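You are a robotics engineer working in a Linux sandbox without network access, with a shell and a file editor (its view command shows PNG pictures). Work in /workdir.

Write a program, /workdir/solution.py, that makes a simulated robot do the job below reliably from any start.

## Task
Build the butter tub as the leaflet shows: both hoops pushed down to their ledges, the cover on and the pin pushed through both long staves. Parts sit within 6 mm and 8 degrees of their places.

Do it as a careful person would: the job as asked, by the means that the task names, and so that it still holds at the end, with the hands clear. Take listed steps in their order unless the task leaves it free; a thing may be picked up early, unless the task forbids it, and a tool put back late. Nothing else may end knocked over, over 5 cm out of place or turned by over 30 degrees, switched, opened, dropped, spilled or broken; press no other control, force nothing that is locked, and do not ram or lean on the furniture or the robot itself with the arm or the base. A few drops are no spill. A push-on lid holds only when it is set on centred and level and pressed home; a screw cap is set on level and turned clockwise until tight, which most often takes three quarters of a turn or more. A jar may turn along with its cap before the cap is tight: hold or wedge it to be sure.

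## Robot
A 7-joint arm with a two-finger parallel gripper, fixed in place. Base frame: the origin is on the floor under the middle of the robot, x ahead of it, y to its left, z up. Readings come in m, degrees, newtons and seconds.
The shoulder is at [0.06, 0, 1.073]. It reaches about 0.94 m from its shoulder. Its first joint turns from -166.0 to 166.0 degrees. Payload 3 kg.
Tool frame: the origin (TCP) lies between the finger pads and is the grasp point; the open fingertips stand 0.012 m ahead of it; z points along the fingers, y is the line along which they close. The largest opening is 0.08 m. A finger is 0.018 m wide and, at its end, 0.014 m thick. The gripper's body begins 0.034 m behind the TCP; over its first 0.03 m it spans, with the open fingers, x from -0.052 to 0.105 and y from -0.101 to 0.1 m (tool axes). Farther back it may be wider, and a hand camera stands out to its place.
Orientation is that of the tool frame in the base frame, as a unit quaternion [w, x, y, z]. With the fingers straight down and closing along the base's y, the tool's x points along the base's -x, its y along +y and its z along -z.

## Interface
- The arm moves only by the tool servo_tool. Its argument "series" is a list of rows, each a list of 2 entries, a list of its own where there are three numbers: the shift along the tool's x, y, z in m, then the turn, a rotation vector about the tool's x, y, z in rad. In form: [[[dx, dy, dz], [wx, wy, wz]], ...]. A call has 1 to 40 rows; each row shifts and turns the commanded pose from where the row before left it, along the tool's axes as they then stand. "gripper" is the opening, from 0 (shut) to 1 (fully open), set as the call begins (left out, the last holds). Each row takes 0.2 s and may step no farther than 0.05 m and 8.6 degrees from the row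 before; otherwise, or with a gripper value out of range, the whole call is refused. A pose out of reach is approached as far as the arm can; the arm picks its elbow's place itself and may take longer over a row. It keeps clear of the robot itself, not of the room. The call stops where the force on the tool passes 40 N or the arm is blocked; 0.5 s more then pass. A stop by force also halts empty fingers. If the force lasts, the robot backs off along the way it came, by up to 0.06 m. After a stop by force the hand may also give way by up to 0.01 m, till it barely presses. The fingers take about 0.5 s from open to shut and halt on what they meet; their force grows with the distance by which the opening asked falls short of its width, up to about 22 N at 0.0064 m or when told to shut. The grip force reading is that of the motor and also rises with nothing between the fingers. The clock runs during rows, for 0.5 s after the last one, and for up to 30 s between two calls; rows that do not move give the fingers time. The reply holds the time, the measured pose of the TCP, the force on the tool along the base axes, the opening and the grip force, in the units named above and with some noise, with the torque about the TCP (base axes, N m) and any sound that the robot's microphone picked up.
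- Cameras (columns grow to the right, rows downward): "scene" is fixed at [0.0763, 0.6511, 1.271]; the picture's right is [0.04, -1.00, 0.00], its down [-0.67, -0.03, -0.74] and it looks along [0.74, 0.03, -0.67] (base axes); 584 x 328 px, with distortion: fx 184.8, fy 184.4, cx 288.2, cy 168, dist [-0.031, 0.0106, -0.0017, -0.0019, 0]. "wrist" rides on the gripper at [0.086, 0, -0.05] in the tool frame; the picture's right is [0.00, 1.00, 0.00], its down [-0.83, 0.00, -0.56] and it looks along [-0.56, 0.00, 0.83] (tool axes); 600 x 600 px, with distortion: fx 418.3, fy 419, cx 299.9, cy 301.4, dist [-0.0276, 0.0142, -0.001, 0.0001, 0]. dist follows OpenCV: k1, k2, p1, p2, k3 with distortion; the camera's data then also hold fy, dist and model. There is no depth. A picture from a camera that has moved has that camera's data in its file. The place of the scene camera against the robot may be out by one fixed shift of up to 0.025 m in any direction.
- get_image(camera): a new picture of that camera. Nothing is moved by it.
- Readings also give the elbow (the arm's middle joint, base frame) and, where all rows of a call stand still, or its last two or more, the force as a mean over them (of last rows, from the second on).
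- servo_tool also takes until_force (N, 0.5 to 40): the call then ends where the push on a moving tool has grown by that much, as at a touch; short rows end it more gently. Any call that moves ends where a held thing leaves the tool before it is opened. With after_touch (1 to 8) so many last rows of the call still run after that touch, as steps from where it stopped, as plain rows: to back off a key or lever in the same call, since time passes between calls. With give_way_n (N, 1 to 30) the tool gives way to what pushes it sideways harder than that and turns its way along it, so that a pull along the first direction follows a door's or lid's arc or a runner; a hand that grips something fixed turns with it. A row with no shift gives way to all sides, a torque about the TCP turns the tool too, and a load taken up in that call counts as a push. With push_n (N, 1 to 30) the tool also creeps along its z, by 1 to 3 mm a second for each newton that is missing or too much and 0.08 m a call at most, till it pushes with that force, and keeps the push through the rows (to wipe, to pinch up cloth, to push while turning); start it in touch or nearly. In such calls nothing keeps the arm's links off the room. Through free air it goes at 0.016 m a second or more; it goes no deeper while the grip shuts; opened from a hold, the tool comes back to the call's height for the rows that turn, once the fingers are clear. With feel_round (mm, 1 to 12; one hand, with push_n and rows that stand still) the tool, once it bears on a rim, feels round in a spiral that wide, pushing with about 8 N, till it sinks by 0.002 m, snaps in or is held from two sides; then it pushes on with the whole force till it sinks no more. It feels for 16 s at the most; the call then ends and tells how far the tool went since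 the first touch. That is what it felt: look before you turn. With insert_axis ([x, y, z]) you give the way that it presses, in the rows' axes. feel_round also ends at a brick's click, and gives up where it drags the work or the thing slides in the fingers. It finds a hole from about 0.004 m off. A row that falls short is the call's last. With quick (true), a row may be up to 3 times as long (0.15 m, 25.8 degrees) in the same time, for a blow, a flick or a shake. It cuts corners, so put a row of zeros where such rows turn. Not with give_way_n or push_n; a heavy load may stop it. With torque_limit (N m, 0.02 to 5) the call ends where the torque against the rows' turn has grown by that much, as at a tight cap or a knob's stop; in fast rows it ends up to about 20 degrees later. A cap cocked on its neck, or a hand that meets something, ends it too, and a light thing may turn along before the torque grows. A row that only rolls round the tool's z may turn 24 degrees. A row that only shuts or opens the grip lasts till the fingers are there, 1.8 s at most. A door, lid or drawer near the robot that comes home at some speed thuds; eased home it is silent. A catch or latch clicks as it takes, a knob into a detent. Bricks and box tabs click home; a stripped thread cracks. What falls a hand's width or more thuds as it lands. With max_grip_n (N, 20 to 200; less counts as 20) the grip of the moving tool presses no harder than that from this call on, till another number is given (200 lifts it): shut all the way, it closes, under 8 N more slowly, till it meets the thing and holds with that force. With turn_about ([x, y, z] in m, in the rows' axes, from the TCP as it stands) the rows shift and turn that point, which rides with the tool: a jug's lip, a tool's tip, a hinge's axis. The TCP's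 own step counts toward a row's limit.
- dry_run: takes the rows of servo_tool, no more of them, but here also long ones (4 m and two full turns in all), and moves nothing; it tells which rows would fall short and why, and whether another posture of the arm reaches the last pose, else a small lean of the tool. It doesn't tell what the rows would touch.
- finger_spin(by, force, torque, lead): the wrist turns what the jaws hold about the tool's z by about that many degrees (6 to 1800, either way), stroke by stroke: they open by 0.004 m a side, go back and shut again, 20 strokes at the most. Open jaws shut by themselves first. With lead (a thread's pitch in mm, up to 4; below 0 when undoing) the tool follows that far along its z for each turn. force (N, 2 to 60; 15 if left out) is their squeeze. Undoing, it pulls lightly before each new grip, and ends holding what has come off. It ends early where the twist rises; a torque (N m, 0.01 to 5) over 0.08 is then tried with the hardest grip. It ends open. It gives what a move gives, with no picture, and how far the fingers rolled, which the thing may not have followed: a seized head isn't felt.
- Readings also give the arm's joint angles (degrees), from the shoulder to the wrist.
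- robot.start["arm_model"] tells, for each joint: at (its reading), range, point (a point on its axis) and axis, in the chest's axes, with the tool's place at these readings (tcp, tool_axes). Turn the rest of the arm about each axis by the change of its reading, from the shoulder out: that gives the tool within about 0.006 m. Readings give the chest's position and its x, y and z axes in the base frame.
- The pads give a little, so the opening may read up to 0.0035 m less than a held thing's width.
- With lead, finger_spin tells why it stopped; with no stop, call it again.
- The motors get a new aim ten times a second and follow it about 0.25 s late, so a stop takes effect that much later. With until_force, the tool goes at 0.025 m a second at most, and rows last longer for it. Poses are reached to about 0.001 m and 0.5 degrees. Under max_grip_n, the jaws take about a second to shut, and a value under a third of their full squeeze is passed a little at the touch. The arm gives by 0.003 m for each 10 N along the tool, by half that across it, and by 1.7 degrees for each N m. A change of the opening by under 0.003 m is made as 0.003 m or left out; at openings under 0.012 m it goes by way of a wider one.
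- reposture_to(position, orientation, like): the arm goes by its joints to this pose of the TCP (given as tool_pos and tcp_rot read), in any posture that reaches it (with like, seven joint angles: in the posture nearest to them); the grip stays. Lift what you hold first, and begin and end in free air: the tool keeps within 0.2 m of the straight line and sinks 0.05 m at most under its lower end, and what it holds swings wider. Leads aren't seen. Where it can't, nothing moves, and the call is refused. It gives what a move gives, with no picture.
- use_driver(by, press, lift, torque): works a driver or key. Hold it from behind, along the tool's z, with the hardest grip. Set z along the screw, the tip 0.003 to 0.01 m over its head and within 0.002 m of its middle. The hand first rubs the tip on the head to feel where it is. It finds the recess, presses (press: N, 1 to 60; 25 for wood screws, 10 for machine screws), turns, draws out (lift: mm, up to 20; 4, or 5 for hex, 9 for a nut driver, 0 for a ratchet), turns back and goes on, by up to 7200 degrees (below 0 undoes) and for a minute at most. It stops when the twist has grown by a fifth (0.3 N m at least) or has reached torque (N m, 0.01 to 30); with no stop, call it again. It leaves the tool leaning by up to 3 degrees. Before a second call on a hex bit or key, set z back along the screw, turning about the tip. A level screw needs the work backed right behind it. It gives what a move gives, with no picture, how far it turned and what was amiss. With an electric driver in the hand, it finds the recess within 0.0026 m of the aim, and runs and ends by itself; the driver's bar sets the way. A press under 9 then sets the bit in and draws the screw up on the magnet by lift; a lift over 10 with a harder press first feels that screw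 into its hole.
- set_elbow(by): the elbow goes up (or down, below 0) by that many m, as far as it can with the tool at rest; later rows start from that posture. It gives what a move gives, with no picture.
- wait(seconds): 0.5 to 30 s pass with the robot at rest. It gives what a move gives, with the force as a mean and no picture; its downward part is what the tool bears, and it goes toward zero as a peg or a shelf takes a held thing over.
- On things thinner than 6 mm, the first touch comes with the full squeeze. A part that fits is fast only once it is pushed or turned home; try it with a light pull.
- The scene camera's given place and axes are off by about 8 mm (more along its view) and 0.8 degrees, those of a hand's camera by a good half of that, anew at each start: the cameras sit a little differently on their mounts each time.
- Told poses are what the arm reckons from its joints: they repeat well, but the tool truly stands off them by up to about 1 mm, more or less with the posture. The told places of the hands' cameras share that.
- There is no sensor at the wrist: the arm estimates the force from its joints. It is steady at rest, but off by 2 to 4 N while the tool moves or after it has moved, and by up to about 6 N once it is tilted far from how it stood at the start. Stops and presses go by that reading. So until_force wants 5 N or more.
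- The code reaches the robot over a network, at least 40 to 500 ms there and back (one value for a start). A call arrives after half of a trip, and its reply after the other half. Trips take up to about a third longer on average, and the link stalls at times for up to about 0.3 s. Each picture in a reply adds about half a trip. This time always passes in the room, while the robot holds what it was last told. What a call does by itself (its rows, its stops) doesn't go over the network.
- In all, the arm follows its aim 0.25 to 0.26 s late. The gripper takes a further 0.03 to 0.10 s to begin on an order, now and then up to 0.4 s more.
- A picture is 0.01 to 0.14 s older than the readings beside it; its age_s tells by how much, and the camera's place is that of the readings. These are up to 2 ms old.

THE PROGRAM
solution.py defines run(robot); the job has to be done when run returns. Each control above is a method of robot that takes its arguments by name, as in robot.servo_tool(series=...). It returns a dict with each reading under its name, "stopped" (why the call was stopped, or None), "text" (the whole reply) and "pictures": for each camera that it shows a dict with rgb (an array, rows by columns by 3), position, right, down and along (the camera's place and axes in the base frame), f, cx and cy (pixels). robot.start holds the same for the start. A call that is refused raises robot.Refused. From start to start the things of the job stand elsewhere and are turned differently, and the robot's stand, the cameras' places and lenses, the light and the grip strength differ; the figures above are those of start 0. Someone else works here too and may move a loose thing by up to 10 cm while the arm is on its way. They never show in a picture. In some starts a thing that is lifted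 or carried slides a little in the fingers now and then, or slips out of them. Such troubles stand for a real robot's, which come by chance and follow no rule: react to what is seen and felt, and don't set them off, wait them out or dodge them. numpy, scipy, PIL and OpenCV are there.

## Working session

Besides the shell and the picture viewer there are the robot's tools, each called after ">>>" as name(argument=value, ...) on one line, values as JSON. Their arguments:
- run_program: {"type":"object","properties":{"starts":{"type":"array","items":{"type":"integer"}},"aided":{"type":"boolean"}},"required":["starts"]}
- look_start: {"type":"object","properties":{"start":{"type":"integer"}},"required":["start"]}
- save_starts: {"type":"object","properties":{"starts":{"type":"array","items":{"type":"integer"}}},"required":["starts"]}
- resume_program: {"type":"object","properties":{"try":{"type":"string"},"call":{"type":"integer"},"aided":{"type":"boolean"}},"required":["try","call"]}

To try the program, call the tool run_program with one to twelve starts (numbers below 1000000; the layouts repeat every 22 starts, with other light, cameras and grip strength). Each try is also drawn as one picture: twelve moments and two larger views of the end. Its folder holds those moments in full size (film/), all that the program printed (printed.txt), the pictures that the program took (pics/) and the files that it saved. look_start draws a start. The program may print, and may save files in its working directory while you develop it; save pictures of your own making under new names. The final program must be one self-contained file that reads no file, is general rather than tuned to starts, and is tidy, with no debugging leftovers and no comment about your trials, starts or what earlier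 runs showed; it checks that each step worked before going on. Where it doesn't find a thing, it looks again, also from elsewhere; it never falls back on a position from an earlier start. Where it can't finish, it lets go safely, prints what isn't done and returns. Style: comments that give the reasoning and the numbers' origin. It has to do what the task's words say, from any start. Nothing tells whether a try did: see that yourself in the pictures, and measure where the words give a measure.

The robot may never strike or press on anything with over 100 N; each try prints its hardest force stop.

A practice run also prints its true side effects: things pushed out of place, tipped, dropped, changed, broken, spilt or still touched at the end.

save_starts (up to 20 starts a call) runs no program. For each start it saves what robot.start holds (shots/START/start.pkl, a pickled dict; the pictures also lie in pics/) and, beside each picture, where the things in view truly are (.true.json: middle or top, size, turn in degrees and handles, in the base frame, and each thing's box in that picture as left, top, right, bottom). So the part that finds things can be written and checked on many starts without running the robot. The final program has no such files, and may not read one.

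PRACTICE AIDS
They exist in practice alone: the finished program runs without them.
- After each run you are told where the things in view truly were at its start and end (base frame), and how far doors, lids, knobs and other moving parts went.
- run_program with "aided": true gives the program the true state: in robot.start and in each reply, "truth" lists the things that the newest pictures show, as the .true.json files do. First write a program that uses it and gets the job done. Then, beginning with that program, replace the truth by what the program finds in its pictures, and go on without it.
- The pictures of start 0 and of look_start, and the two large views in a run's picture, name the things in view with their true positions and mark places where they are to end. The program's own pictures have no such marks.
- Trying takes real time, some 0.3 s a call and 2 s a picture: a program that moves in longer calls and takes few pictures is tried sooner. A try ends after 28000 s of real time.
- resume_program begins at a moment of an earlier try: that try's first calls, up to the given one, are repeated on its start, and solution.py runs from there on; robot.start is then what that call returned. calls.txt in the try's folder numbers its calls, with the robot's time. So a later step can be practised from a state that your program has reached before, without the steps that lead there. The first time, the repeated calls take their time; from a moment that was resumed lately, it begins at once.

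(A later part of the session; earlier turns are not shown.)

>>> resume_program(try="026_start0", call=1000, aided=true)

```text
start 0: the program ran to its end; ended at 1768 s after 65 calls; force stops 0; side effects: none; picture: runs/028_start0/film.png
truly, at the start (base frame, m): long stave middle [0.381, 0.594, 0.734], turned 12.0 degrees; short stave middle [0.177, 0.463, 0.731], turned -53.0 degrees; short stave middle [0.421, 0.486, 0.754], turned -147.0 degrees; short stave middle [0.349, 0.367, 0.753], turned -148.0 degrees; short stave middle [0.483, 0.135, 0.746], turned 120.0 degrees; long stave middle [0.245, 0.66, 0.727], turned -30.0 degrees; short stave middle [0.477, 0.227, 0.736], turned 48.0 degrees; short stave middle [0.402, 0.523, 0.792], turned -112.0 degrees; short stave middle [0.457, 0.205, 0.753], turned 139.0 degrees; short stave middle [0.5, 0.316, 0.792], turned -115.0 degrees; light hoop middle [0.735, 0.149, 0.738], turned -45.0 degrees; dark hoop middle [0.756, -0.138, 0.738], turned -125.0 degrees; tub cover middle [0.897, 0.043, 0.746], turned -67.0 degrees; locking pin middle [0.575, 0.455, 0.733], turned -128.0 degrees; stave board middle [0.559, 0.219, 0.736], turned -45.0 degrees; tub bottom middle [0.594, 0.255, 0.744], turned -45.0 degrees
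truly, at the end (base frame, m): long stave middle [0.55, 0.297, 0.825], turned 135.0 degrees; short stave middle [0.566, 0.199, 0.797], turned -117.0 degrees; short stave middle [0.539, 0.226, 0.797], turned -153.0 degrees; short stave middle [0.584, 0.315, 0.798], turned 99.0 degrees; long stave middle [0.637, 0.21, 0.825], turned -45.0 degrees; short stave middle [0.621, 0.309, 0.797], turned 63.0 degrees; short stave middle [0.533, 0.263, 0.797], turned 171.0 degrees; light hoop middle [0.594, 0.254, 0.797], turned 179.0 degrees; dark hoop middle [0.594, 0.255, 0.84], turned 84.0 degrees; tub cover middle [0.594, 0.253, 0.869], turned 135.0 degrees; locking pin middle [0.597, 0.249, 0.892], turned -45.0 degrees; tub bottom middle [0.594, 0.254, 0.744], turned -45.0 degrees; stave board middle [0.559, 0.219, 0.736], turned -45.0 degrees; butter tub leaflet middle [0.854, 0.368, 0.853], turned -44.0 degrees
   tub True s0.43 [ 0.5 -0.2  0. ] [0.  0.  0.1]
   tub True s0.48 [-0.1 -0.  -0. ] [ 0.  0. -0.]
  TUB doubt [] 0:0.50(-1.9,-0.2) 1:0.36(-0.5,2.4) 2:0.41(-2.0,-2.2) 3:0.36(-2.8,-1.3) 4:0.45(-2.7,2.0) 5:0.67(-2.0,0.5) 6:0.44(-1.6,0.3) 7:0.38(-2.7,1.6) 8:0.46(-1.7,0.0) 9:0.37(-2.1,-1.2)
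[1011 t1689 c1] MOVE pin (215,-200,5) up [-1.   -0.    0.03] -> pin (5,-1,163) c0.5
   update pin True s0.75 2 [-2.3 -0.2  1. ] [-0.   0.1 -1.1]
  take w20 at [ -7.   0. 165.] way [ 0.79  0.   -0.62] down -0.81 
   glance [-0.3  0.5  0.1]
   held s0.77   [1030 t1719 c2] in hand gap 18.8 True [0.8 0.1 0.4] [-0.2  0.1 -0. ]
   held s0.77   [1033 t1724 c2] in hand gap 18.8 True [ 0.4 -0.2 -0.2] [ 0.  -0.2 -0. ]
   tub True s0.75 [-0.8  0.2 -0. ] [0. 0. 0.]
   held s0.80   [1036 t1728 c2] in hand gap 18.8 True [-0.8  0.2 -0.3] [-0.   0.1 -0. ]
   tub True s0.64 [-0.2  0.2 -0. ] [0. 0. 0.]
   held s0.80   [1039 t1731 c2] in hand gap 18.8 True [-0.3 -0.1  0.5] [-0.   0.1 -0. ]
   tub True s0.68 [ 0.2 -0.1  0. ] [-0.  0. -0.]
   held s0.78   [1042 t1736 c2] in hand gap 18.8 True [-0.3  0.2 -0.1] [0.1 0.1 0. ]
   tub True s0.49 [0.1 0.1 0. ] [-0.  0.  0.]
   held s0.73   [1045 t1741 c2] in hand gap 18.8 True [ 0.1  0.3 -0.1] [ 0. -0. -0.]
   tub True s0.47 [0.3 0.  0. ] [-0.  0.  0.]
   held s0.62   [1048 t1745 c2] in hand gap 18.8 True [-0.2 -0.1 -0.1] [-0.  0. -0.]
   tub True s0.38 [-0.  -0.1  0. ] [0. 0. 0.]
   feel short 1.6 F [ 0.1 -0.7 -1.9] None
   held s0.63   [1051 t1748 c3] in hand gap 18.8 True [-0.4  0.1  0.2] [0.  0.2 0. ]
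   tub True s0.31 [0.4 0.1 0. ] [0. 0. 0.]
   held s0.65   [1054 t1752 c3] in hand gap 18.8 True [4.4 0.1 0.1] [ 0.1 -1.4 -0. ]
   tub True s0.28 [ 0.  -0.1  0. ] [-0.  0.  0.]
   tub True s0.40 [-0.6 -0.2 -0. ] [-0.   0.   0.2]
   tub True s0.43 [ 0. -0. -0.] [0. 0. 0.]
  TUB doubt [] 0:0.66(-1.5,-0.0) 1:0.36(-0.5,2.4) 2:0.41(-2.0,-2.2) 3:0.36(-2.8,-1.3) 4:0.45(-2.7,2.0) 5:0.64(-2.1,-0.3) 6:0.44(-1.6,0.3) 7:0.38(-2.7,1.6) 8:0.46(-1.7,0.0) 9:0.37(-2.1,-1.2)
   update cover True s0.43 3 [ 0.1 -0.1  0. ] [ 0.1 -0.7  0. ]
   update pin True s0.61 3 [-1.2 -0.1 -0.3] [ 0.3  0.9 17.8]
checkpoint 1065  t=1768 cpu=4
[]
[('light hoop', [0.594, 0.254, 0.797], 0), ('dark hoop', [0.594, 0.255, 0.84], 1), ('tub cover', [0.594, 0.253, 0.869], 0), ('locking pin', [0.597, 0.249, 0.892], 0), ('tub bottom', [0.594, 0.254, 0.744], 0), ('butter tub leaflet', [0.854, 0.368, 0.853], 0)]
```

```bash
cd /workdir/dev && ls; wc -l src/*.py; cat ex/full.py; cat log.sh; cat build.py
```

```text
D1.npy
ba.py
build.py
cal.py
devkit.py
e1.py
ed.py
ex
explib.py
gfit.py
kin.py
lib.py
log.sh
m1.py
m2.py
m3.py
m4.py
m5.py
meas.py
mont.py
o1.txt
o2.txt
ref.py
src
st.py
stave.pkl
t.py
t2.py
t3.py
t4.py
t5.py
t6.py
tub.pkl
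v.py
   182 src/10_geometry.py
   215 src/20_parts.py
   122 src/30_arm.py
   309 src/40_vision.py
   476 src/50_finding.py
   182 src/60_motion.py
   386 src/70_scene.py
   312 src/80_grasps.py
   237 src/82_places.py
   158 src/84_plans.py
   269 src/86_hand.py
   152 src/90_job.py
  3000 total
_run = run
def run(robot):
    robot = Counted(robot); trace(robot)
    _run(robot)
#!/bin/bash
# log.sh RUN [pattern]
grep -v '^checkpoint' /workdir/runs/$1/printed.txt | sed 's/stopped in row.*changed.*/touch/' | cut -c1-${W:-140} | grep -E "${2:-.}"
import glob,sys
src=''.join(open(f).read().rstrip()+'\n\n\n' for f in sorted(glob.glob('/workdir/dev/src/*.py')))
if len(sys.argv)>1:
    ex=open(sys.argv[1]).read()
    if len(sys.argv)>2: ex=ex.replace('RUN',sys.argv[2]).replace('CALL',sys.argv[3])
    src+=open('/workdir/dev/devkit.py').read()+'\n\n'+ex
compile(src,'solution','exec')
open('/workdir/solution.py','w').write(src.rstrip()+'\n')
```

```bash
cd /workdir/dev && cat src/10_geometry.py src/20_parts.py src/30_arm.py
```

```text
from contextlib import contextmanager
from dataclasses import dataclass
from functools import cached_property, lru_cache, partial
from itertools import product

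import cv2
import numpy as np
from scipy.spatial.transform import Rotation

# ------------------------------------------------------------------ geometry
# Lengths are in m and angles in rad unless a name says otherwise. A pose is a
# 4 x 4 matrix. A box is a 5 x 3 array: its three axes, its middle, its half sizes.

MM = 0.001
DEG = np.pi / 180
UP = np.array([0.0, 0.0, 1.0])
norm = np.linalg.norm


def unit(v):
    v = np.asarray(v, float)
    return v / (norm(v, axis=-1, keepdims=True) + 1e-12)


def dot(a, b):
    return np.einsum("...i,...i->...", a, b)


def rot(axis, angle):
    """Rotation matrices about x, y or z (axis 0, 1, 2)."""
    angle = np.asarray(angle, float)
    i, j = (axis + 1) % 3, (axis + 2) % 3
    R = np.zeros(angle.shape + (3, 3))
    R[..., axis, axis] = 1
    R[..., i, i] = R[..., j, j] = np.cos(angle)
    R[..., j, i] = np.sin(angle)
    R[..., i, j] = -R[..., j, i]
    return R


def from_rotvec(w):
    return Rotation.from_rotvec(w).as_matrix()


def to_rotvec(R):
    return Rotation.from_matrix(R).as_rotvec()


def axes(z, x):
    """The right-handed frame with this z, and its x as near to the given x as can be."""
    z = unit(z)
    y = unit(np.cross(z, x))
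    return np.stack([np.cross(y, z), y, z + 0 * y], -1)


def pose(R=np.eye(3), p=(0, 0, 0)):
    R, p = np.asarray(R, float), np.asarray(p, float)
    T = np.zeros(np.broadcast_shapes(R.shape[:-2], p.shape[:-1]) + (4, 4))
    T[..., :3, :3], T[..., :3, 3], T[..., 3, 3] = R, p, 1
    return T


def inv(T):
    Rt = np.swapaxes(T[..., :3, :3], -1, -2)
    return pose(Rt, -(Rt @ T[..., :3, 3:])[..., 0])


def apply(T, points):
    return np.asarray(points, float) @ np.swapaxes(T[..., :3, :3], -1, -2) + (
        T[:3, 3] if T.ndim == 2 else T[..., None, :3, 3])


def shifted(T, by):
    return pose(T[..., :3, :3], T[..., :3, 3] + by)


def heading(v):
    return np.arctan2(v[..., 1], v[..., 0])


def level_dir(angle):
    return rot(2, angle)[..., 0]


def angle_between(a, b):
    return np.arccos(np.clip(dot(unit(a), unit(b)), -1, 1))


def apart(A, B):
    """Distance and angle between two poses."""
    return norm(A[:3, 3] - B[:3, 3]), norm(to_rotvec(A[:3, :3].T @ B[:3, :3]))


def between(A, B, step, turn):
    """Poses on the straight way from A to B (A left out), at most step and turn apart."""
    w = to_rotvec(A[:3, :3].T @ B[:3, :3])
    way = B[:3, 3] - A[:3, 3]
    n = int(max(1, np.ceil(norm(way) / step), np.ceil(norm(w) / turn)))
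    f = np.arange(1, n + 1)[:, None] / n
    return pose(A[:3, :3] @ from_rotvec(f * w), A[:3, 3] + f * way)


def box(x, y, z):
    """A box from its spans along x, y and z in mm."""
    lo, hi = np.sort(np.array([x, y, z], float).T, 0) * MM
    return np.vstack([np.eye(3), (lo + hi) / 2, (hi - lo) / 2])


def placed(T, boxes):
    """Boxes (n) carried by one pose or by many: the result is (..., n, 5, 3)."""
    out = boxes @ np.swapaxes(T[..., None, :3, :3], -1, -2)
    out[..., 3, :] += T[..., None, :3, 3]
    out[..., 4, :] = boxes[..., 4, :]
    return out


def grown(boxes, by):
    out = boxes.copy()
    out[..., 4, :] += by
    return out


SIGNS = np.array([[x, y, z] for x in (-1, 1) for y in (-1, 1) for z in (-1, 1)], float)
NO_BOXES = np.zeros((0, 5, 3))


def corners(boxes):
    return boxes[..., 3:4, :] + (SIGNS * boxes[..., 4:5, :]) @ boxes[..., :3, :]


def point_gaps(points, boxes):
    """Distance of each point (n) from each box (m), 0 inside: (n, m)."""
    local = points @ boxes[:, :3].reshape(-1, 3).T - dot(boxes[:, :3], boxes[:, 3:4]).ravel()
    out = np.maximum(np.abs(local) - boxes[:, 4].ravel(), 0).reshape(len(points), len(boxes), 3)
    return np.sqrt(dot(out, out))


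def pair_gaps(a, b):
    """Gap between boxes a[i] and b[i] by the 15 separating axes; below 0 where they overlap."""
    R = a[:, :3] @ np.swapaxes(b[:, :3], 1, 2)
    A = np.abs(R)
    t = dot(a[:, :3], (b[:, 3] - a[:, 3])[:, None])
    ha, hb = a[:, 4], b[:, 4]
    best = np.maximum((np.abs(t) - ha - dot(A, hb[:, None])).max(1),
                      (np.abs((t[:, None] @ R)[:, 0]) - hb - (ha[:, None] @ A)[:, 0]).max(1))
    i, j = [1, 2, 0], [2, 0, 1]
    reach = np.abs(t[:, j, None] * R[:, i] - t[:, i, None] * R[:, j])
    width = (ha[:, i, None] * A[:, j] + ha[:, j, None] * A[:, i]
             + hb[:, None, i] * A[:, :, j] + hb[:, None, j] * A[:, :, i])
    length = np.sqrt(np.maximum(1 - R * R, 0))
    crossed = np.where(length > 0.05, (reach - width) / np.maximum(length, 0.05), -np.inf)
    return np.maximum(best, crossed.max((1, 2)))


def gaps(moving, fixed, far=0.03):
    """For each moving box, the gap to the nearest fixed box, cut off at far."""
    flat = moving.reshape(-1, 5, 3)
    out = np.full(len(flat), float(far))
    for s in range(0, len(flat), 4000):
        a = flat[s:s + 4000]
        reach = norm(a[:, 4], axis=1) + far
        lo, hi = (a[:, 3] - reach[:, None]).min(0), (a[:, 3] + reach[:, None]).max(0)
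        span = (np.abs(fixed[:, :3]) * fixed[:, 4, :, None]).sum(1)
        b = fixed[((fixed[:, 3] + span > lo) & (fixed[:, 3] - span < hi)).all(1)]
        i, j = np.nonzero(point_gaps(a[:, 3], b) < reach[:, None])
        if len(i):
            np.minimum.at(out, s + i, pair_gaps(a[i], b[j]))
    return out.reshape(moving.shape[:-2])


def hidden(eye, points, boxes):
    """Which points have one of the boxes between them and the eye."""
    if not len(boxes) or not len(points):
        return np.zeros(len(points), bool)
    start = dot(boxes[:, :3], eye - boxes[:, 3:4])
    way = ((points - eye) @ boxes[:, :3].reshape(-1, 3).T).reshape(len(points), -1, 3)
    way = 1 / np.where(np.abs(way) < 1e-9, 1e-9, way)
    mid, half = -start * way, boxes[:, 4] * np.abs(way)
    enter, leave = (mid - half).max(2), (mid + half).min(2)
    return ((enter < leave) & (enter < 1) & (leave > 0)).any(1)


# ------------------------------------------------------------------ the kit
# Sizes in mm, measured by fitting these same outlines to close pictures of the parts.


def loft(rings, caps=True):
    """Edges (start, end and both face normals) of a solid stacked from counter-clockwise rings along z."""
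    S = np.asarray(rings, float) * MM
    nxt = np.roll(S, -1, 1)
    side = unit(np.cross(unit(nxt[1:] - S[:-1]), unit(S[1:] - nxt[:-1])))
    cap = np.tile(UP, (1, S.shape[1], 1))
    faces = np.concatenate([-cap if caps else side[:1], side, cap])
    groups = ((S, S[:-1]), (nxt, S[1:]), (faces[:-1], side), (faces[1:], np.roll(side, 1, 1)))
    return np.stack([np.concatenate([g.reshape(-1, 3) for g in group]) for group in groups], 1)


def outline(ring, z, inward=False):
    """The top edge of an upright wall; inward where the wall faces the ring's middle."""
    A = np.c_[ring, np.full(len(ring), z)] * MM
    B = np.roll(A, -1, 0)
    wall = np.cross(unit(B - A), UP)
    return np.stack([A, B, np.tile(UP, (len(A), 1)), -wall if inward else wall], 1)


def circle(radius, n=48, phase=0.0):
    return radius * level_dir(phase + np.arange(n) * 2 * np.pi / n)[:, :2]


def rectangle(x, y):
    return np.array([(x[0], y[0]), (x[1], y[0]), (x[1], y[1]), (x[0], y[1])], float)


def at_height(ring, z):
    return np.c_[ring, np.full(len(ring), z)]


def carried(T, edges):
    return np.concatenate([apply(T, edges[:, :2]), edges[:, 2:] @ T[:3, :3].T], 1)


def ring_boxes(inner, outer, z, n=20):
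    half = (inner + outer) / 2 * np.tan(np.pi / n)
    return placed(pose(rot(2, np.arange(n) * 2 * np.pi / n)),
                  np.array([box((inner, outer), (-half, half), z)]))[:, 0]


def disc_boxes(apothem, z, n=10):
    """A regular polygon as the union of the strips between its opposite sides."""
    half = apothem * np.tan(np.pi / n)
    return placed(pose(rot(2, np.arange(n // 2) * 2 * np.pi / n)),
                  np.array([box((-apothem, apothem), (-half, half), z)]))[:, 0]


class Shape:
    """A part's edges as sample points, the boxes round it, and boxes within it that hide its far edges."""

    def __init__(self, name, edges, boxes, core=NO_BOXES, step=0.006):
        self.name, self.boxes, self.core = name, np.array(boxes), np.array(core)
        self.edges = edges = np.concatenate(edges)
        length = norm(edges[:, 1] - edges[:, 0], axis=1)
        bend = angle_between(edges[:, 2], edges[:, 3])
        keep = (length > 1.5 * MM) & (bend > 2 * DEG)
        edges, length, bend = edges[keep], length[keep], bend[keep]
        count = np.maximum(1, np.round(length / step)).astype(int)
        e = np.repeat(np.arange(len(edges)), count)
        f = np.concatenate([(np.arange(c) + 0.5) / c for c in count])[:, None]
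        self.points = edges[e, 0] + f * (edges[e, 1] - edges[e, 0])
        self.along = unit(edges[e, 1] - edges[e, 0])
        self.normals = edges[e, 2:]
        self.length = (length / count)[e]
        # The facets of a round surface show only where they form its outline.
        self.crease = bend[e] > 32 * DEG
        tips = corners(self.boxes).reshape(-1, 3)
        self.middle = (tips.min(0) + tips.max(0)) / 2
        self.size = norm(tips - self.middle, axis=1).max()


def stave_shape(name, height):
    """Origin: foot of the flat inner face. x points out of the tub and z up the stave."""
    def section(z, thick, cut=0.0, inner=0.0):
        # The sides are bevelled by 18 degrees (ten staves); the outer face is an arc.
        corner = thick - 3.1 * (56 + thick) / 70
        half = [17.5 + 0.325 * x - cut for x in (inner, corner)]
        arc = [(thick - (thick - corner) * s * s, half[1] * s, z) for s in np.linspace(-1, 1, 5)]
        return [(inner, half[0], z), (inner, -half[0], z)] + arc

    edges = [loft([section(0, 12.7, 2.7, 2.3), section(5.5, 14), section(52, 14), section(55, 11),
                   section(95, 11), section(98, 8), *[section(125, 8)] * (height > 125),
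                   section(height - 5, 8), section(height, 6)])]
    if name == "long stave":
        for x, sign in ((0, -1), (8, 1)):
            rim = outline(circle(HOLE_RADIUS / MM, 12), 0, inward=True)
            edges.append(carried(pose(axes((sign, 0, 0), UP), (x * MM, 0, HOLE_HEIGHT)), rim))
    steps = ((14, 21, (0, 55)), (11, 20, (55, 98)), (8, 19.2, (98, height)))
    shape = Shape(name, edges, [box((0, t), (-w, w), z) for t, w, z in steps],
                  [box((0.4, t - 3.2), (-17.3, 17.3), (max(z[0] - 3, 5), z[1] - 3)) for t, _, z in steps])
    shape.height = height * MM
    # For rough searches: some points on the sharp edges, and the straight edges that a line
    # in space may be, each with the number of turns to try about it.
    lengthwise = np.flatnonzero(shape.crease & (np.abs(shape.along[:, 2]) > 0.95))
    crosswise = np.flatnonzero(shape.crease & (np.abs(shape.along[:, 1]) > 0.9)
                               & (np.abs(np.abs(shape.points[:, 1]) - 0.011) < 0.006))
    crosswise = crosswise[np.abs(shape.points[crosswise, 2] - shape.middle[2]) > 0.058]
    shape.sparse = np.r_[lengthwise[::3], crosswise]
    y = shape.points[shape.sparse, 1]
    side = np.arange(len(y)) < len(lengthwise[::3])
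    shape.regions = np.float32([side & (y > 0), side & (y < 0), ~side]).T
    runs = [((0, 17.5, 3), (0, 17.5, height)), ((10.9, 21, 5), (10.9, 21, 52)), ((8, 20.1, 55), (8, 20.1, 95)),
            ((11.5, 21.2, 5), (7.5, 20, 95)), ((11.5, 21.2, 5), (4, 19, height)), ((5.2, 19.2, 98), (5.2, 19.2, height))]
    shape.anchors = [(*(np.array(run) * (MM, side * MM, MM)), 48) for run in runs for side in (-1, 1)]
    shape.anchors += [(*(np.array([(x, -18, z), (x, 18, z)]) * MM), 120)
                      for x, z in ((2, 0), (11, 3), (11, 53), (8, 96), (2, height))]
    return shape


@lru_cache(maxsize=None)
def crown_shape(stave, free_sides):
    """Joints hardly show, so a stave in the tub is known by its top and by its free sides (1 toward y, -1 away)."""
    y, z = stave.edges[:, :2, 1], stave.edges[:, :2, 2]
    at_side = np.abs(y).min(1) > 0.017
    shows = np.where(at_side, np.isin(np.sign(y[:, 0]), free_sides) & (z.min(1) > 0.05) | (z.max(1) > 0.13), z.min(1) > 0.119)
    return Shape(stave.name, [stave.edges[shows]], stave.boxes, stave.core, step=0.005)


def hoop_shape(name, inner):
    """Origin: middle of the lower rim. The wall is 4.5 mm thick and 17 mm high."""
    outer = inner + 4.5
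    rims = np.concatenate([outline(circle(outer), 17), outline(circle(inner), 17, inward=True)])
    lower = carried(pose(rot(0, np.pi), (0, 0, 17 * MM)), rims)
    shape = Shape(name, [rims, lower], ring_boxes(inner, outer, (0, 17)),
                  ring_boxes(inner + 1, outer - 1.5, (1, 16)), step=0.009)
    shape.radius = (inner + outer) / 2 * MM
    return shape


def cover_shape():
    """Origin: middle of the plug's underside. x runs along the handle, from flat to flat."""
    first = np.arccos(53.5 / 63)
    angles = np.linspace(first, np.pi - first, 11)
    rim = 63 * level_dir(np.r_[angles, angles + np.pi])[:, :2]
    handle = rectangle((-39.9, 39.9), (-7.9, 7.9))
    edges = [loft([at_height(rim, 8.4), at_height(rim, 17)]),
             loft([at_height(handle, 17), at_height(handle, 31.6)], caps=False)]
    grip = box((-40, 40), (-8, 8), (17, 32))
    boxes = [grip, box((-53.5, 53.5), (-40, 40), (0, 17)), box((-42, 42), (-54, 54), (0, 17)),
             box((-25, 25), (-62, 62), (8, 17))]
    core = [grown(grip, -MM), box((-52, 52), (-33, 33), (9, 16.5)), box((-33, 33), (-52, 52), (9, 16.5))]
    return Shape("cover", edges, boxes, core, step=0.008)


def pin_shape():
    """Origin: the tip. z runs to the head."""
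    profile = ((3, 0), (5, 5), (5, 145), (9.9, 145.01), (9.9, 171.5))
    return Shape("pin", [loft([at_height(circle(r, 20), z) for r, z in profile])],
                 [box((-5, 5), (-5, 5), (0, 145)), box((-9.5, 9.5), (-9.5, 9.5), (145, 171.5))],
                 [box((-3.3, 3.3), (-3.3, 3.3), (1, 146)), box((-6.8, 6.8), (-6.8, 6.8), (145.5, 171))])


def bottom_shape(rim):
    """Origin: middle of the underside. x points at one of the ten flats of the floor."""
    floor = circle(53.1 / np.cos(np.pi / 10), 10, np.pi / 10)
    edges = [outline(floor, 26), outline(circle(74.5), 28), outline(circle(71.05), 28, inward=True)]
    return Shape("tub bottom", edges if rim else edges[:1],
                 np.concatenate([ring_boxes(71, 74.5, (0, 28)), disc_boxes(54.5, (0, 26))]),
                 np.concatenate([ring_boxes(71.3, 73.3, (0, 27)), disc_boxes(52.3, (0, 25))]), step=0.008)


def board_shape():
    """Origin: on the board's face where the tub belongs. The two racks lie toward -x."""
    edges = [outline(rectangle((-430, 430), (-215, 115)), -1.8)]     # below its eased corner
    boxes = [box((-430, 430), (-215, 115), (-12, 0))]
    for y in RACK_ROWS:
        edges.append(outline(rectangle((-400, -130), (y - 31, y + 31)), RACK_HEIGHT))
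        boxes.append(box((-400, -130), (y - 31, y + 31), (0, RACK_HEIGHT)))
        edges += [outline(rectangle((x - 8, x + 8), (y - 23.5, y + 23.5)), RACK_HEIGHT, inward=True)
                  for x in RACK_SLOTS]
    boxes += [box((x - 6, x + 6), (-176, -146), (0, 23)) for x in (-47, 30)]     # the pin's rests
    # Between its slots a rack is solid.
    ends = np.r_[-400, np.add.outer(RACK_SLOTS, (-8, 8)).ravel(), -130].reshape(-1, 2)
    core = [box(x, (y - 31, y + 31), (0, RACK_HEIGHT)) for x in ends for y in RACK_ROWS]
    core += [box((-400, -130), (y + s * 23.5, y + s * 31), (0, RACK_HEIGHT)) for s in (-1, 1) for y in RACK_ROWS]
    return Shape("board", edges, boxes, grown(np.array(boxes[:1] + core), -MM), step=0.012)


RACK_ROWS, RACK_SLOTS, RACK_HEIGHT = (5, -135), (-375, -320, -265, -210, -155), 21.5
BOARD_THICKNESS = 0.010
HOLE_HEIGHT, HOLE_RADIUS = 0.158, 0.0062
SHORT, LONG = stave_shape("short stave", 125), stave_shape("long stave", 180)
LIGHT_HOOP, DARK_HOOP = hoop_shape("light hoop", 66.6), hoop_shape("dark hoop", 63.6)
BOTTOM, FLOOR = bottom_shape(rim=True), bottom_shape(rim=False)
COVER, PIN, BOARD = cover_shape(), pin_shape(), board_shape()


class Part:
    """A shape and the pose at which it was last seen."""

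    def __init__(self, shape, T, score=0.0):
        self.shape, self.T, self.score = shape, T, score
        self.gain = self.lead = self.shown = 0.0
        self.failed = []        # grasps that did not hold, as tool poses in the part's frame
        self.shoves = 0         # how often it was moved only to make room
        self.doubts = 0         # how many close looks running did not bear it out

    @property
    def boxes(self):
        return placed(self.T, self.shape.boxes)

    @property
    def middle(self):
        return apply(self.T, self.shape.middle)


def boxes_of(parts):
    return np.concatenate([NO_BOXES] + [part.boxes for part in parts])


# ------------------------------------------------------------------ the arm's kinematics and bulk
# Link vectors with all joints at 0, as they follow from robot.start["arm_model"].

SHOULDER = np.array([0.06, 0.0, 1.073])
UPPER_ARM = np.array([0.0825, 0.0, 0.316])
FOREARM = np.array([-0.0825, 0.0, 0.384])
WRIST_TO_TCP = np.array([-0.088, 0.0, 0.207])
LIMITS = DEG * np.array([[-164, 164], [-99, 99], [-164, 164], [6, 174],
                         [-164, 164], [-33, 179], [-209, 119]], float)
FULL_OPENING = 0.08

# The hand in the tool frame. The outer spans are the data sheet's; the steps
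# between them were measured in pictures of the hand.
HAND = np.array([
    box((-21, 21), (-101, 101), (-64, -34)),     # body, near the fingers
    box((-26, 26), (-104, 102), (-104, -64)),    # body, behind
    box((-32, 32), (-70, 70), (-104, -76)),      # body, round the flange
    box((-52, -20), (-23, 23), (-95, -46)),      # box on its back
    box((72, 106), (-17, 17), (-85, -44)),       # camera
    box((30, 80), (-8, 8), (-108, -66)),         # camera's stalk
    box((-45, 45), (-102, 45), (-158, -100)),    # flange with its grip
])
WRIST_BULK = np.array([box((-132, 48), (-56, 56), (-82, 51))])
FOREARM_BULK = np.array([box((-56, 56), (-60, 130), (-260, 53))])
# The robot's own column and the camera pole behind it, in the base frame.
ROBOT_BULK = np.array([box((-160, 160), (-150, 150), (600, 1200))])
# The wrist camera in the tool frame: its right, down and along axes and its place.
CAMERA = pose(axes((-0.56, 0, 0.83), (0, 1, 0)), (0.086, 0, -0.05))


def fingers(opening):
    """Each finger as three boxes: it is 14 mm thick at its end and 27 mm at its root."""
    y = opening / 2 / MM
    return np.array([box((-w, w), (s * y, s * (y + thick)), z) for s in (-1, 1)
                     for w, thick, z in ((9, 14, (0, 12)), (9.5, 18, (-12, 0)), (11, 27, (-34, -12)))])


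def hand_boxes(opening):
    return np.concatenate([fingers(opening), HAND])


def chain(q):
    """The frames after each joint, and the places of elbow, wrist and TCP."""
    frames = [rot(2, q[..., 0])]
    for joint, axis in enumerate((1, 2, 1, 2, 1, 2), 1):
        frames.append(frames[-1] @ rot(axis, q[..., joint]))
    elbow = SHOULDER + frames[2] @ UPPER_ARM
    wrist = elbow + frames[3] @ FOREARM
    return frames, elbow, wrist, wrist + frames[5] @ WRIST_TO_TCP


def tool_pose(q):
    frames, _, _, tcp = chain(q)
    return pose(frames[6], tcp)


def link_boxes(q):
    frames, _, wrist, _ = chain(q)
    return np.concatenate([placed(pose(frames[5], wrist), WRIST_BULK),
                           placed(pose(frames[4], wrist), FOREARM_BULK)], -3)


def joint_room(q):
    return np.minimum(q - LIMITS[:, 0], LIMITS[:, 1] - q)


def posture_cost(q):
    """Low for an upright elbow, far from the joints' stops and from full stretch (joint 4 at 27 degrees)."""
    return (0.5 * q[..., 2] ** 2 + 0.1 * q[..., 4] ** 2
            + 15 * (np.maximum(0, 0.35 - joint_room(q)) ** 2).sum(-1)
            + 8 * np.maximum(0, 55 * DEG - q[..., 3]) ** 2)


def postures(T, steps=110):
    """All postures that reach a pose, best first. For a given joint 7 the rest has a closed form."""
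    q7 = np.linspace(*LIMITS[6], steps)
    R6 = T[:3, :3] @ rot(2, -q7)
    to_wrist = T[:3, 3] - R6 @ WRIST_TO_TCP - SHOULDER
    a, b = norm(UPPER_ARM), norm(FOREARM)
    straight = np.arctan2(UPPER_ARM[0], UPPER_ARM[2]) - np.arctan2(FOREARM[0], FOREARM[2])
    with np.errstate(invalid="ignore"):
        q4 = straight + np.arccos((dot(to_wrist, to_wrist) - a * a - b * b) / (2 * a * b))
        in4 = rot(1, -q4) @ UPPER_ARM + FOREARM
        in6 = (to_wrist[:, None] @ R6)[:, 0]
        q5 = np.arcsin(-in6[:, 1] / in4[:, 0])
    k = np.tile(np.flatnonzero(np.isfinite(q5)), 2)
    q5 = q5[k]
    q5[len(k) // 2:] = -q5[len(k) // 2:] % (2 * np.pi) - np.pi
    q6 = np.arctan2(in4[k, 0] * np.cos(q5), in4[k, 2]) - np.arctan2(in6[k, 0], in6[k, 2])
    q6 = (q6 + np.pi / 2) % (2 * np.pi) - np.pi / 2
    R3 = R6[k] @ rot(1, -q6) @ rot(2, -q5) @ rot(1, -q4[k])
    q = np.concatenate([np.stack([
        np.arctan2(s * R3[:, 1, 2], s * R3[:, 0, 2]), s * np.arccos(np.clip(R3[:, 2, 2], -1, 1)),
        np.arctan2(s * R3[:, 2, 1], -s * R3[:, 2, 0]), q4[k], q5, q6, q7[k]], -1) for s in (1, -1)])
    q = q[(joint_room(q).min(1) > 6 * DEG) & (q[:, 3] > 36 * DEG) & (np.abs(q[:, 2]) < 75 * DEG)]
    return q[np.argsort(posture_cost(q))]


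def follow(q, poses):
    """The postures along close-set poses by least joint motion, as the servo goes; None if it cannot."""
    out = []
    for T in poses:
        before = q
        for _ in range(10):
            frames, elbow, wrist, tcp = chain(q)
            E = T[:3, :3] @ frames[6].T
            error = np.r_[T[:3, 3] - tcp, (E - E.T)[[2, 0, 1], [1, 2, 0]] / 2]
            if norm(error) < 0.002:
                break
            spin = np.array([F[:, 2 - k % 2] for k, F in enumerate(frames)])
            lever = tcp - np.array([SHOULDER, SHOULDER, SHOULDER, elbow, wrist, wrist, tcp])
            J = np.hstack([np.cross(spin, lever), spin]).T
            free = J.T * np.clip(joint_room(q) / (14 * DEG), 0, 1)[:, None] ** 4       # a joint near its stop does less
            q = q + free @ np.linalg.solve(J @ free + 2e-5 * np.eye(6), error)
        else:
            return None
        if joint_room(q).min() < 2 * DEG or q[3] < 32 * DEG or np.abs(q - before).max() > 25 * DEG:
            return None
        out.append(q)
    return np.array(out)
```

```bash
cd /workdir/dev && cat src/40_vision.py
```

```text
# ------------------------------------------------------------------ pictures, and fitting outlines to them


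class Mount:
    """How far the hand camera truly sits from its told place, in its own axes."""

    def __init__(self):
        self.offset = np.eye(4)


class View:
    """A picture with its lens distortion taken out, and the camera's pose."""

    def __init__(self, picture, mount=None, opening=None):
        rgb = np.asarray(picture["rgb"])
        self.size = np.array(rgb.shape[1::-1])
        self.f = np.array([picture["f"], picture.get("fy", picture["f"])])
        self.centre = np.array([picture["cx"], picture["cy"]])
        K = np.array([[self.f[0], 0, self.centre[0]], [0, self.f[1], self.centre[1]], [0, 0, 1]])
        self.rgb = cv2.undistort(rgb, K, np.array(picture.get("dist", np.zeros(5)), float))
        frame = np.column_stack([picture[k] for k in ("right", "down", "along")])
        self.told = pose(Rotation.from_matrix(frame).as_matrix(), picture["position"])
        self.mount = mount or Mount()
        self.free = np.zeros(rgb.shape[:2], np.uint8)
        self.free[5:-5, 5:-5] = 1
        if opening is not None:
            self.uncovered(self.free, placed(self.told @ inv(CAMERA), grown(fingers(opening), 3 * MM)))
        # Brightness and two colour differences: wood on wood may differ in colour alone.
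        mix = np.float32([[0.3, 0.55, 0.15], [1, -1, 0], [0, -1, 1]])
        self.colour = cv2.transform(cv2.GaussianBlur(self.rgb.astype(np.float32), (0, 0), 0.7), mix)

    @cached_property
    def gradient(self):
        """The colour gradient's size, and its direction as the cosine and sine of the doubled angle."""
        gx, gy = (cv2.Sobel(self.colour, -1, dx, 1 - dx, scale=1 / 8) for dx in (1, 0))
        xx, yy, xy = (cv2.GaussianBlur(dot(a, b), (0, 0), 0.6) for a, b in ((gx, gx), (gy, gy), (gx, gy)))
        size = np.hypot(xx - yy, 2 * xy) + 1e-6
        return np.sqrt(size), (xx - yy) / size, 2 * xy / size

    @cached_property
    def grain(self):
        """The gradient that noise and wood grain give; most of a picture has no edge."""
        return float(np.median(self.gradient[0][::5, ::5])) + 0.15

    @cached_property
    def edges(self):
        """Thinned edges, smeared by a pixel, with their doubled angles: clutter sums to 0 along an outline."""
        size, c, s = self.gradient
        across = np.dstack([np.sqrt(np.abs(1 + c) / 2), np.copysign(np.sqrt(np.abs(1 - c) / 2), s)])
        grid = np.dstack(np.meshgrid(*(np.arange(n, dtype=np.float32) for n in self.size)))
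        ridge = (size >= self.sample(grid + across, size)) & (size > self.sample(grid - across, size))
        strength = ridge * np.clip(size / self.grain / 2.5 - 0.5, 0, 1) * self.free
        return np.dstack([cv2.GaussianBlur(np.dstack([strength * c, strength * s]), (0, 0), 1.1) * 2.5, self.free])

    @cached_property
    def dullness(self):
        """High where the picture is dark and grey. A shadow darkens the wood but leaves its hue."""
        red, _, blue = cv2.split(np.log(cv2.GaussianBlur(self.rgb.astype(np.float32), (0, 0), 1) + 4))
        return blue - 2 * red

    def broad_edges(self, without=NO_BOXES):
        """The edges smeared more widely, for rough poses, less those that the given boxes cover."""
        free = self.uncovered(self.free.copy(), without)
        return np.dstack([cv2.GaussianBlur(self.edges[..., :2] * free[..., None], (0, 0), 1.6) * 1.55, free])

    @cached_property
    def segments(self):
        """The straight edges of 14 pixels or more, as pairs of pixels."""
        grey = np.clip(self.colour[..., 0] * 1.6 / self.grain, 0, None)
        grey = np.where(grey < 170, grey, 170 + 85 * np.tanh((grey - 170) / 120)).astype(np.uint8)
        found = cv2.createLineSegmentDetector(cv2.LSD_REFINE_STD, 1.0).detect(grey)[0]
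        ends = np.zeros((0, 2, 2)) if found is None else found.reshape(-1, 2, 2).astype(float)
        return ends[(norm(ends[:, 1] - ends[:, 0], axis=1) > 14) & (self.lookup(self.free, ends.mean(1)) > 0)]

    def evidence(self, points, along, field=None):
        """About 1 where the picture has an edge through the point in that direction, and whether it shows it."""
        lens = np.array([[self.f[0], 0, self.centre[0]], [0, self.f[1], self.centre[1]], [0, 0, 1]])
        M = (lens @ self.T[:3, :3].T).astype(np.float32)
        size = points.shape[:-1]
        x, y, w = M @ points.reshape(-1, 3).T.astype(np.float32, copy=False) - np.float32(M @ self.eye)[:, None]
        dx, dy, dw = M @ np.broadcast_to(along, points.shape).reshape(-1, 3).T.astype(np.float32, copy=False)
        w = 1 / np.maximum(w, 1e-3)
        x, y = x * w, y * w
        dx, dy = dx - x * dw, dy - y * dw
        cell = (np.clip(y + 0.5, 0, self.size[1] - 1.0, dtype=np.float32).astype(np.int32) * int(self.size[0])
                + np.clip(x + 0.5, 0, self.size[0] - 1.0, dtype=np.float32).astype(np.int32))
        c, s, free = (self.edges if field is None else field).reshape(-1, 3).take(cell, 0).T
        xx, yy = dx * dx, dy * dy
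        return ((c * (yy - xx) - 2 * s * dx * dy) / (xx + yy + 1e-6)).reshape(size), free.reshape(size)

    @property
    def T(self):
        return self.told @ self.mount.offset

    @property
    def eye(self):
        return self.T[:3, 3]

    def uncovered(self, mask, boxes):
        """Clear in the mask what these boxes cover."""
        for tips in corners(boxes):
            if self.local(tips)[:, 2].min() > 0.005:
                cv2.fillConvexPoly(mask, cv2.convexHull(self.pixels(tips).astype(np.int32)), 0)
        return mask

    def local(self, points):
        T = self.T
        return (points - T[:3, 3]) @ T[:3, :3]

    def pixels(self, points):
        X = self.local(points)
        return X[..., :2] / np.maximum(X[..., 2:], 1e-3) * self.f + self.centre

    def rays(self, pixels):
        flat = (pixels - self.centre) / self.f
        return np.concatenate([flat, np.ones_like(flat[..., :1])], -1) @ self.T[:3, :3].T

    def lookup(self, image, pixels):
        """The image's values at the nearest pixels; beyond the picture, those at its border."""
        u = np.clip(pixels + 0.5, 0, self.size - 1).astype(int)
        return image[u[..., 1], u[..., 0]]

    def shows(self, points):
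        return self.lookup(self.free, self.pixels(points)) > 0

    def sample(self, pixels, image=None):
        """Interpolated values on a grid of pixels (rows, columns, 2)."""
        return cv2.remap(self.colour if image is None else image, pixels.astype(np.float32), None,
                         cv2.INTER_LINEAR, borderMode=cv2.BORDER_REPLICATE)


def seen(part, view, cover=NO_BOXES):
    """The indices of the part's edge points that the view should show."""
    shape, eye = part.shape, apply(inv(part.T), view.eye)
    facing = dot(shape.normals, (eye - shape.points)[:, None]) > 0
    i = np.flatnonzero((facing[:, 0] != facing[:, 1]) | (facing[:, 0] & shape.crease))
    i = i[view.shows(apply(part.T, shape.points[i]))]
    i = i[~hidden(eye, shape.points[i], shape.core)]
    return i[~hidden(view.eye, apply(part.T, shape.points[i]), cover)]


def search(view, points, along, reach):
    """Look across each edge point for an edge within reach pixels.

    Gives the normal, how far along it the edge lies, how clear it is (0 to 1) and the pixels per m of edge.
    """
    u = view.pixels(points)
    t = (view.pixels(points + 0.1 * MM * along) - u) / (0.1 * MM)
    scale = norm(t, axis=1) + 1e-9
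    t = t / scale[:, None]
    n = t[:, ::-1] * [-1, 1]
    s = np.arange(-reach - 1, reach + 1.01, 0.5)
    line = (u[:, None] + s[:, None] * n[:, None]).astype(np.float32)
    profile = sum(view.sample(line + np.float32(k * t[:, None])) for k in (-2, 0, 2))
    step = profile[:, 2:] - profile[:, :-2]
    step = np.sqrt(dot(step, step)) / (3 * view.grain)
    s, middle = s[2:-2], step[:, 1:-1]
    merit = ((middle > step[:, 2:]) & (middle >= step[:, :-2])) * np.log1p(middle ** 2 / 4) * np.exp(-1.4 * (s / reach) ** 2)
    rows, k = np.arange(len(u)), merit.argmax(1)
    before, peak, after = (step[rows, k + d] for d in range(3))
    offset = s[k] + 0.25 * (before - after) / np.minimum(before - 2 * peak + after, -1e-6)
    clear = np.clip(peak / 2.5 - 0.5, 0, 1) * (merit[rows, k] > 0)
    return n, np.where(clear > 0, offset, 0), clear, scale


def pull(view, points, n):
    """How many pixels each point's image moves along n for each m that the point moves, in the base frame."""
    X = view.local(points)
    g = n * view.f / X[:, 2:]
    return np.c_[g, -dot(g, X[:, :2]) / X[:, 2]] @ view.T[:3, :3].T


def nudged(T, about, step):
    """A pose shifted by step[:3] and turned by step[3:] about a point."""
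    R = from_rotvec(step[3:])
    return pose(R, about - R @ about + step[:3]) @ T


def robust_step(J, offset, weight, stiffness, spread):
    """Least squares for J step = offset, in which edges that miss by more than spread pixels count less."""
    step, H = np.zeros(J.shape[1]), np.diag(stiffness)
    for widen in (2, 1.4, 1, 1):
        w = weight / (1 + ((J @ step - offset) / (widen * spread)) ** 2) ** 2
        H = (J.T * w) @ J + np.diag(stiffness)
        step = np.linalg.solve(H, (J.T * w) @ offset)
    return step, H


# Weak springs that keep a fit from drifting where the pictures say nothing: 1 pixel for 2 mm or 2 degrees.
LOOSE = 1 / np.array([2 * MM] * 3 + [2 * DEG] * 3) ** 2
LEVEL = LOOSE * [1, 1, 1, 1e8, 1e8, 1]
STANDING = LOOSE * [1, 1, 1e8, 1, 1, 1]
SLIDING = LOOSE * [1, 1, 1e8, 1e8, 1e8, 1]


def matches(part, view, cover, reach):
    i = seen(part, view, cover)
    if not len(i):
        return None
    points = apply(part.T, part.shape.points[i])
    n, offset, clear, scale = search(view, points, part.shape.along[i] @ part.T[:3, :3].T, reach)
    return i, points, n, offset, clear, scale * part.shape.length[i]


def near_boxes(part, views, boxes):
    """Those of the boxes that could stand between the part and one of the views."""
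    if not len(boxes):
        return boxes
    way = np.concatenate([np.linspace(part.middle, view.eye, 8) for view in views])
    return boxes[point_gaps(way, boxes).min(0) < part.shape.size + 0.03]


def fit(part, views, cover=NO_BOXES, reaches=(5, 3, 2, 2), stiffness=LOOSE):
    """Move the part till its edges lie on those of the pictures."""
    for reach in reaches:
        rows, middle = [], part.middle
        for view in views:
            found = matches(part, view, cover, reach)
            if found:
                _, points, n, offset, clear, pixels = found
                g = pull(view, points, n)
                rows.append(np.c_[g, np.cross(points - middle, g), offset, clear * np.minimum(pixels / 6, 1.5)])
        if rows:
            rows = np.concatenate(rows)
            step, _ = robust_step(rows[:, :6], rows[:, 6], rows[:, 7], stiffness, max(0.7, reach / 3))
            part.T = nudged(part.T, middle, step)
    return part


def pin_scores(poses, views, cover):
    """How much duller than its surroundings the pin would be at these poses, from 0 to 1.

    Both sides of the shaft, both sides of the head and the ends are scored apart, so that no mere line passes.
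    """
    heights = np.r_[np.linspace(14, 136, 8), 150, 158, 166]
    radii = np.where(heights < 145, 5, 9.9)
    # Pairs of points within and without the outline, as height and distance from the axis.
    pairs = np.array([[(z, side * (r - 2.2)), (z, side * (r + 3.5))] for side in (-1, 1) for z, r in zip(heights, radii)]
                     + [[(4, 0), (-5, 0)], [(168, 0), (179, 0)], [(149, 8), (138, 9.5)], [(149, -8), (138, -9.5)]]) * MM
    regions = np.repeat(np.eye(5), (8, 3, 8, 3, 4), 0)
    along = poses[:, None, None, :3, 2]
    spine = poses[:, None, None, :3, 3] + pairs[..., :1] * along
    found = total = 0
    for view in views:
        points = spine + pairs[..., 1:] * unit(np.cross(along, view.eye - spine))
        tones = view.sample(view.pixels(points).reshape(len(poses), -1, 2), view.dullness)
        shown = view.shows(points).all(2) & ~hidden(view.eye, points[:, :, 0].reshape(-1, 3), cover).reshape(len(poses), -1)
        found, total = found + np.tanh((tones[:, ::2] - tones[:, 1::2]) / 0.5) * shown, total + shown + 0.1
    shares = found @ regions / (total @ regions)
    return 0.5 * shares.mean(1) + 0.5 * shares.min(1)


def rate(part, views, cover=NO_BOXES):
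    """Set the part's score, the share of its visible edges that the pictures bear out, and its gain.

    Shown is the length of those edges. The gain is the length of edge found less half the length missed, in pixels. It serves to
    compare rival poses, so edges that run together in a picture count once.
    """
    found = total = 0.0
    for view in views:
        match = matches(part, view, cover, 2)
        if match:
            _, points, n, offset, clear, pixels = match
            u = view.pixels(points).astype(np.float32)
            n, half = n.astype(np.float32), pixels.astype(np.float32) / 2
            t = n[:, ::-1] * np.float32([-1, 1])
            across, along = (np.abs(d @ u.T - dot(d, u)[:, None]) for d in (n, t))
            overlap = np.clip(half + half[:, None] - along, 0, 2 * np.minimum(half, half[:, None]))
            crowd = (overlap * np.clip(2 - across / 1.2, 0, 1) * (np.abs(n @ n.T) > 0.9)).sum(1)
            weight = pixels * pixels / np.maximum(crowd, 1e-6)
            found += (weight * clear * np.exp(-0.5 * (offset / 0.6) ** 2)).sum()
            total += weight.sum()
    if part.shape is PIN:       # its own shadow may blur its edges, so its tone counts too
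        found = max(found, 0.6 * (found + total * pin_scores(part.T[None], views, cover)[0]))
    part.score, part.gain, part.shown = found / (total + 30), found - 0.5 * (total - found), total
    return part


def calibrate(mount, parts, sightings):
    """Fit the hand camera's mounting error along with the poses of level parts seen from several sides.

    A sighting is the part's index, a view, and the part as fitted to that view alone.
    """
    marks = []
    for k, view, own in sightings:
        found = matches(own, view, NO_BOXES, 2)
        if found:
            i, points, n, offset, clear, _ = found
            marks.append((k, view, i, n, dot(view.pixels(points), n) + offset, clear))
    for spread in (20, 5, 1.5, 0.7):
        rows = []
        for k, view, i, n, mark, clear in marks:
            points = apply(parts[k].T, parts[k].shape.points[i])
            g = pull(view, points, n)
            own = g @ view.T[:3, :3]
            row = np.zeros((len(g), 6 * len(parts) + 8))
            row[:, 6 * k:6 * k + 6] = np.c_[g, np.cross(points - parts[k].middle, g)]
            row[:, -8:] = np.c_[-own, -np.cross(view.local(points), own), mark - dot(view.pixels(points), n), clear]
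            rows.append(row)
        # The mount is off by about 4 mm and 0.5 degrees: that weighs as a quarter pixel at a dozen points.
        prior = np.zeros((6, 6 * len(parts) + 8))
        scale = 0.25 / np.repeat([4 * MM, 0.5 * DEG], 3)
        error = np.r_[mount.offset[:3, 3], to_rotvec(mount.offset[:3, :3])]
        prior[:, -8:] = np.c_[np.diag(scale), -scale * error, np.full(6, 12)]
        rows = np.concatenate(rows + [prior])
        step, _ = robust_step(rows[:, :-2], rows[:, -2], rows[:, -1], np.r_[np.tile(LEVEL, len(parts)), LOOSE] / 100, spread)
        for k, part in enumerate(parts):
            part.T = nudged(part.T, part.middle, step[6 * k:6 * k + 6])
        mount.offset = mount.offset @ pose(from_rotvec(step[-3:]), step[-6:-3])
```

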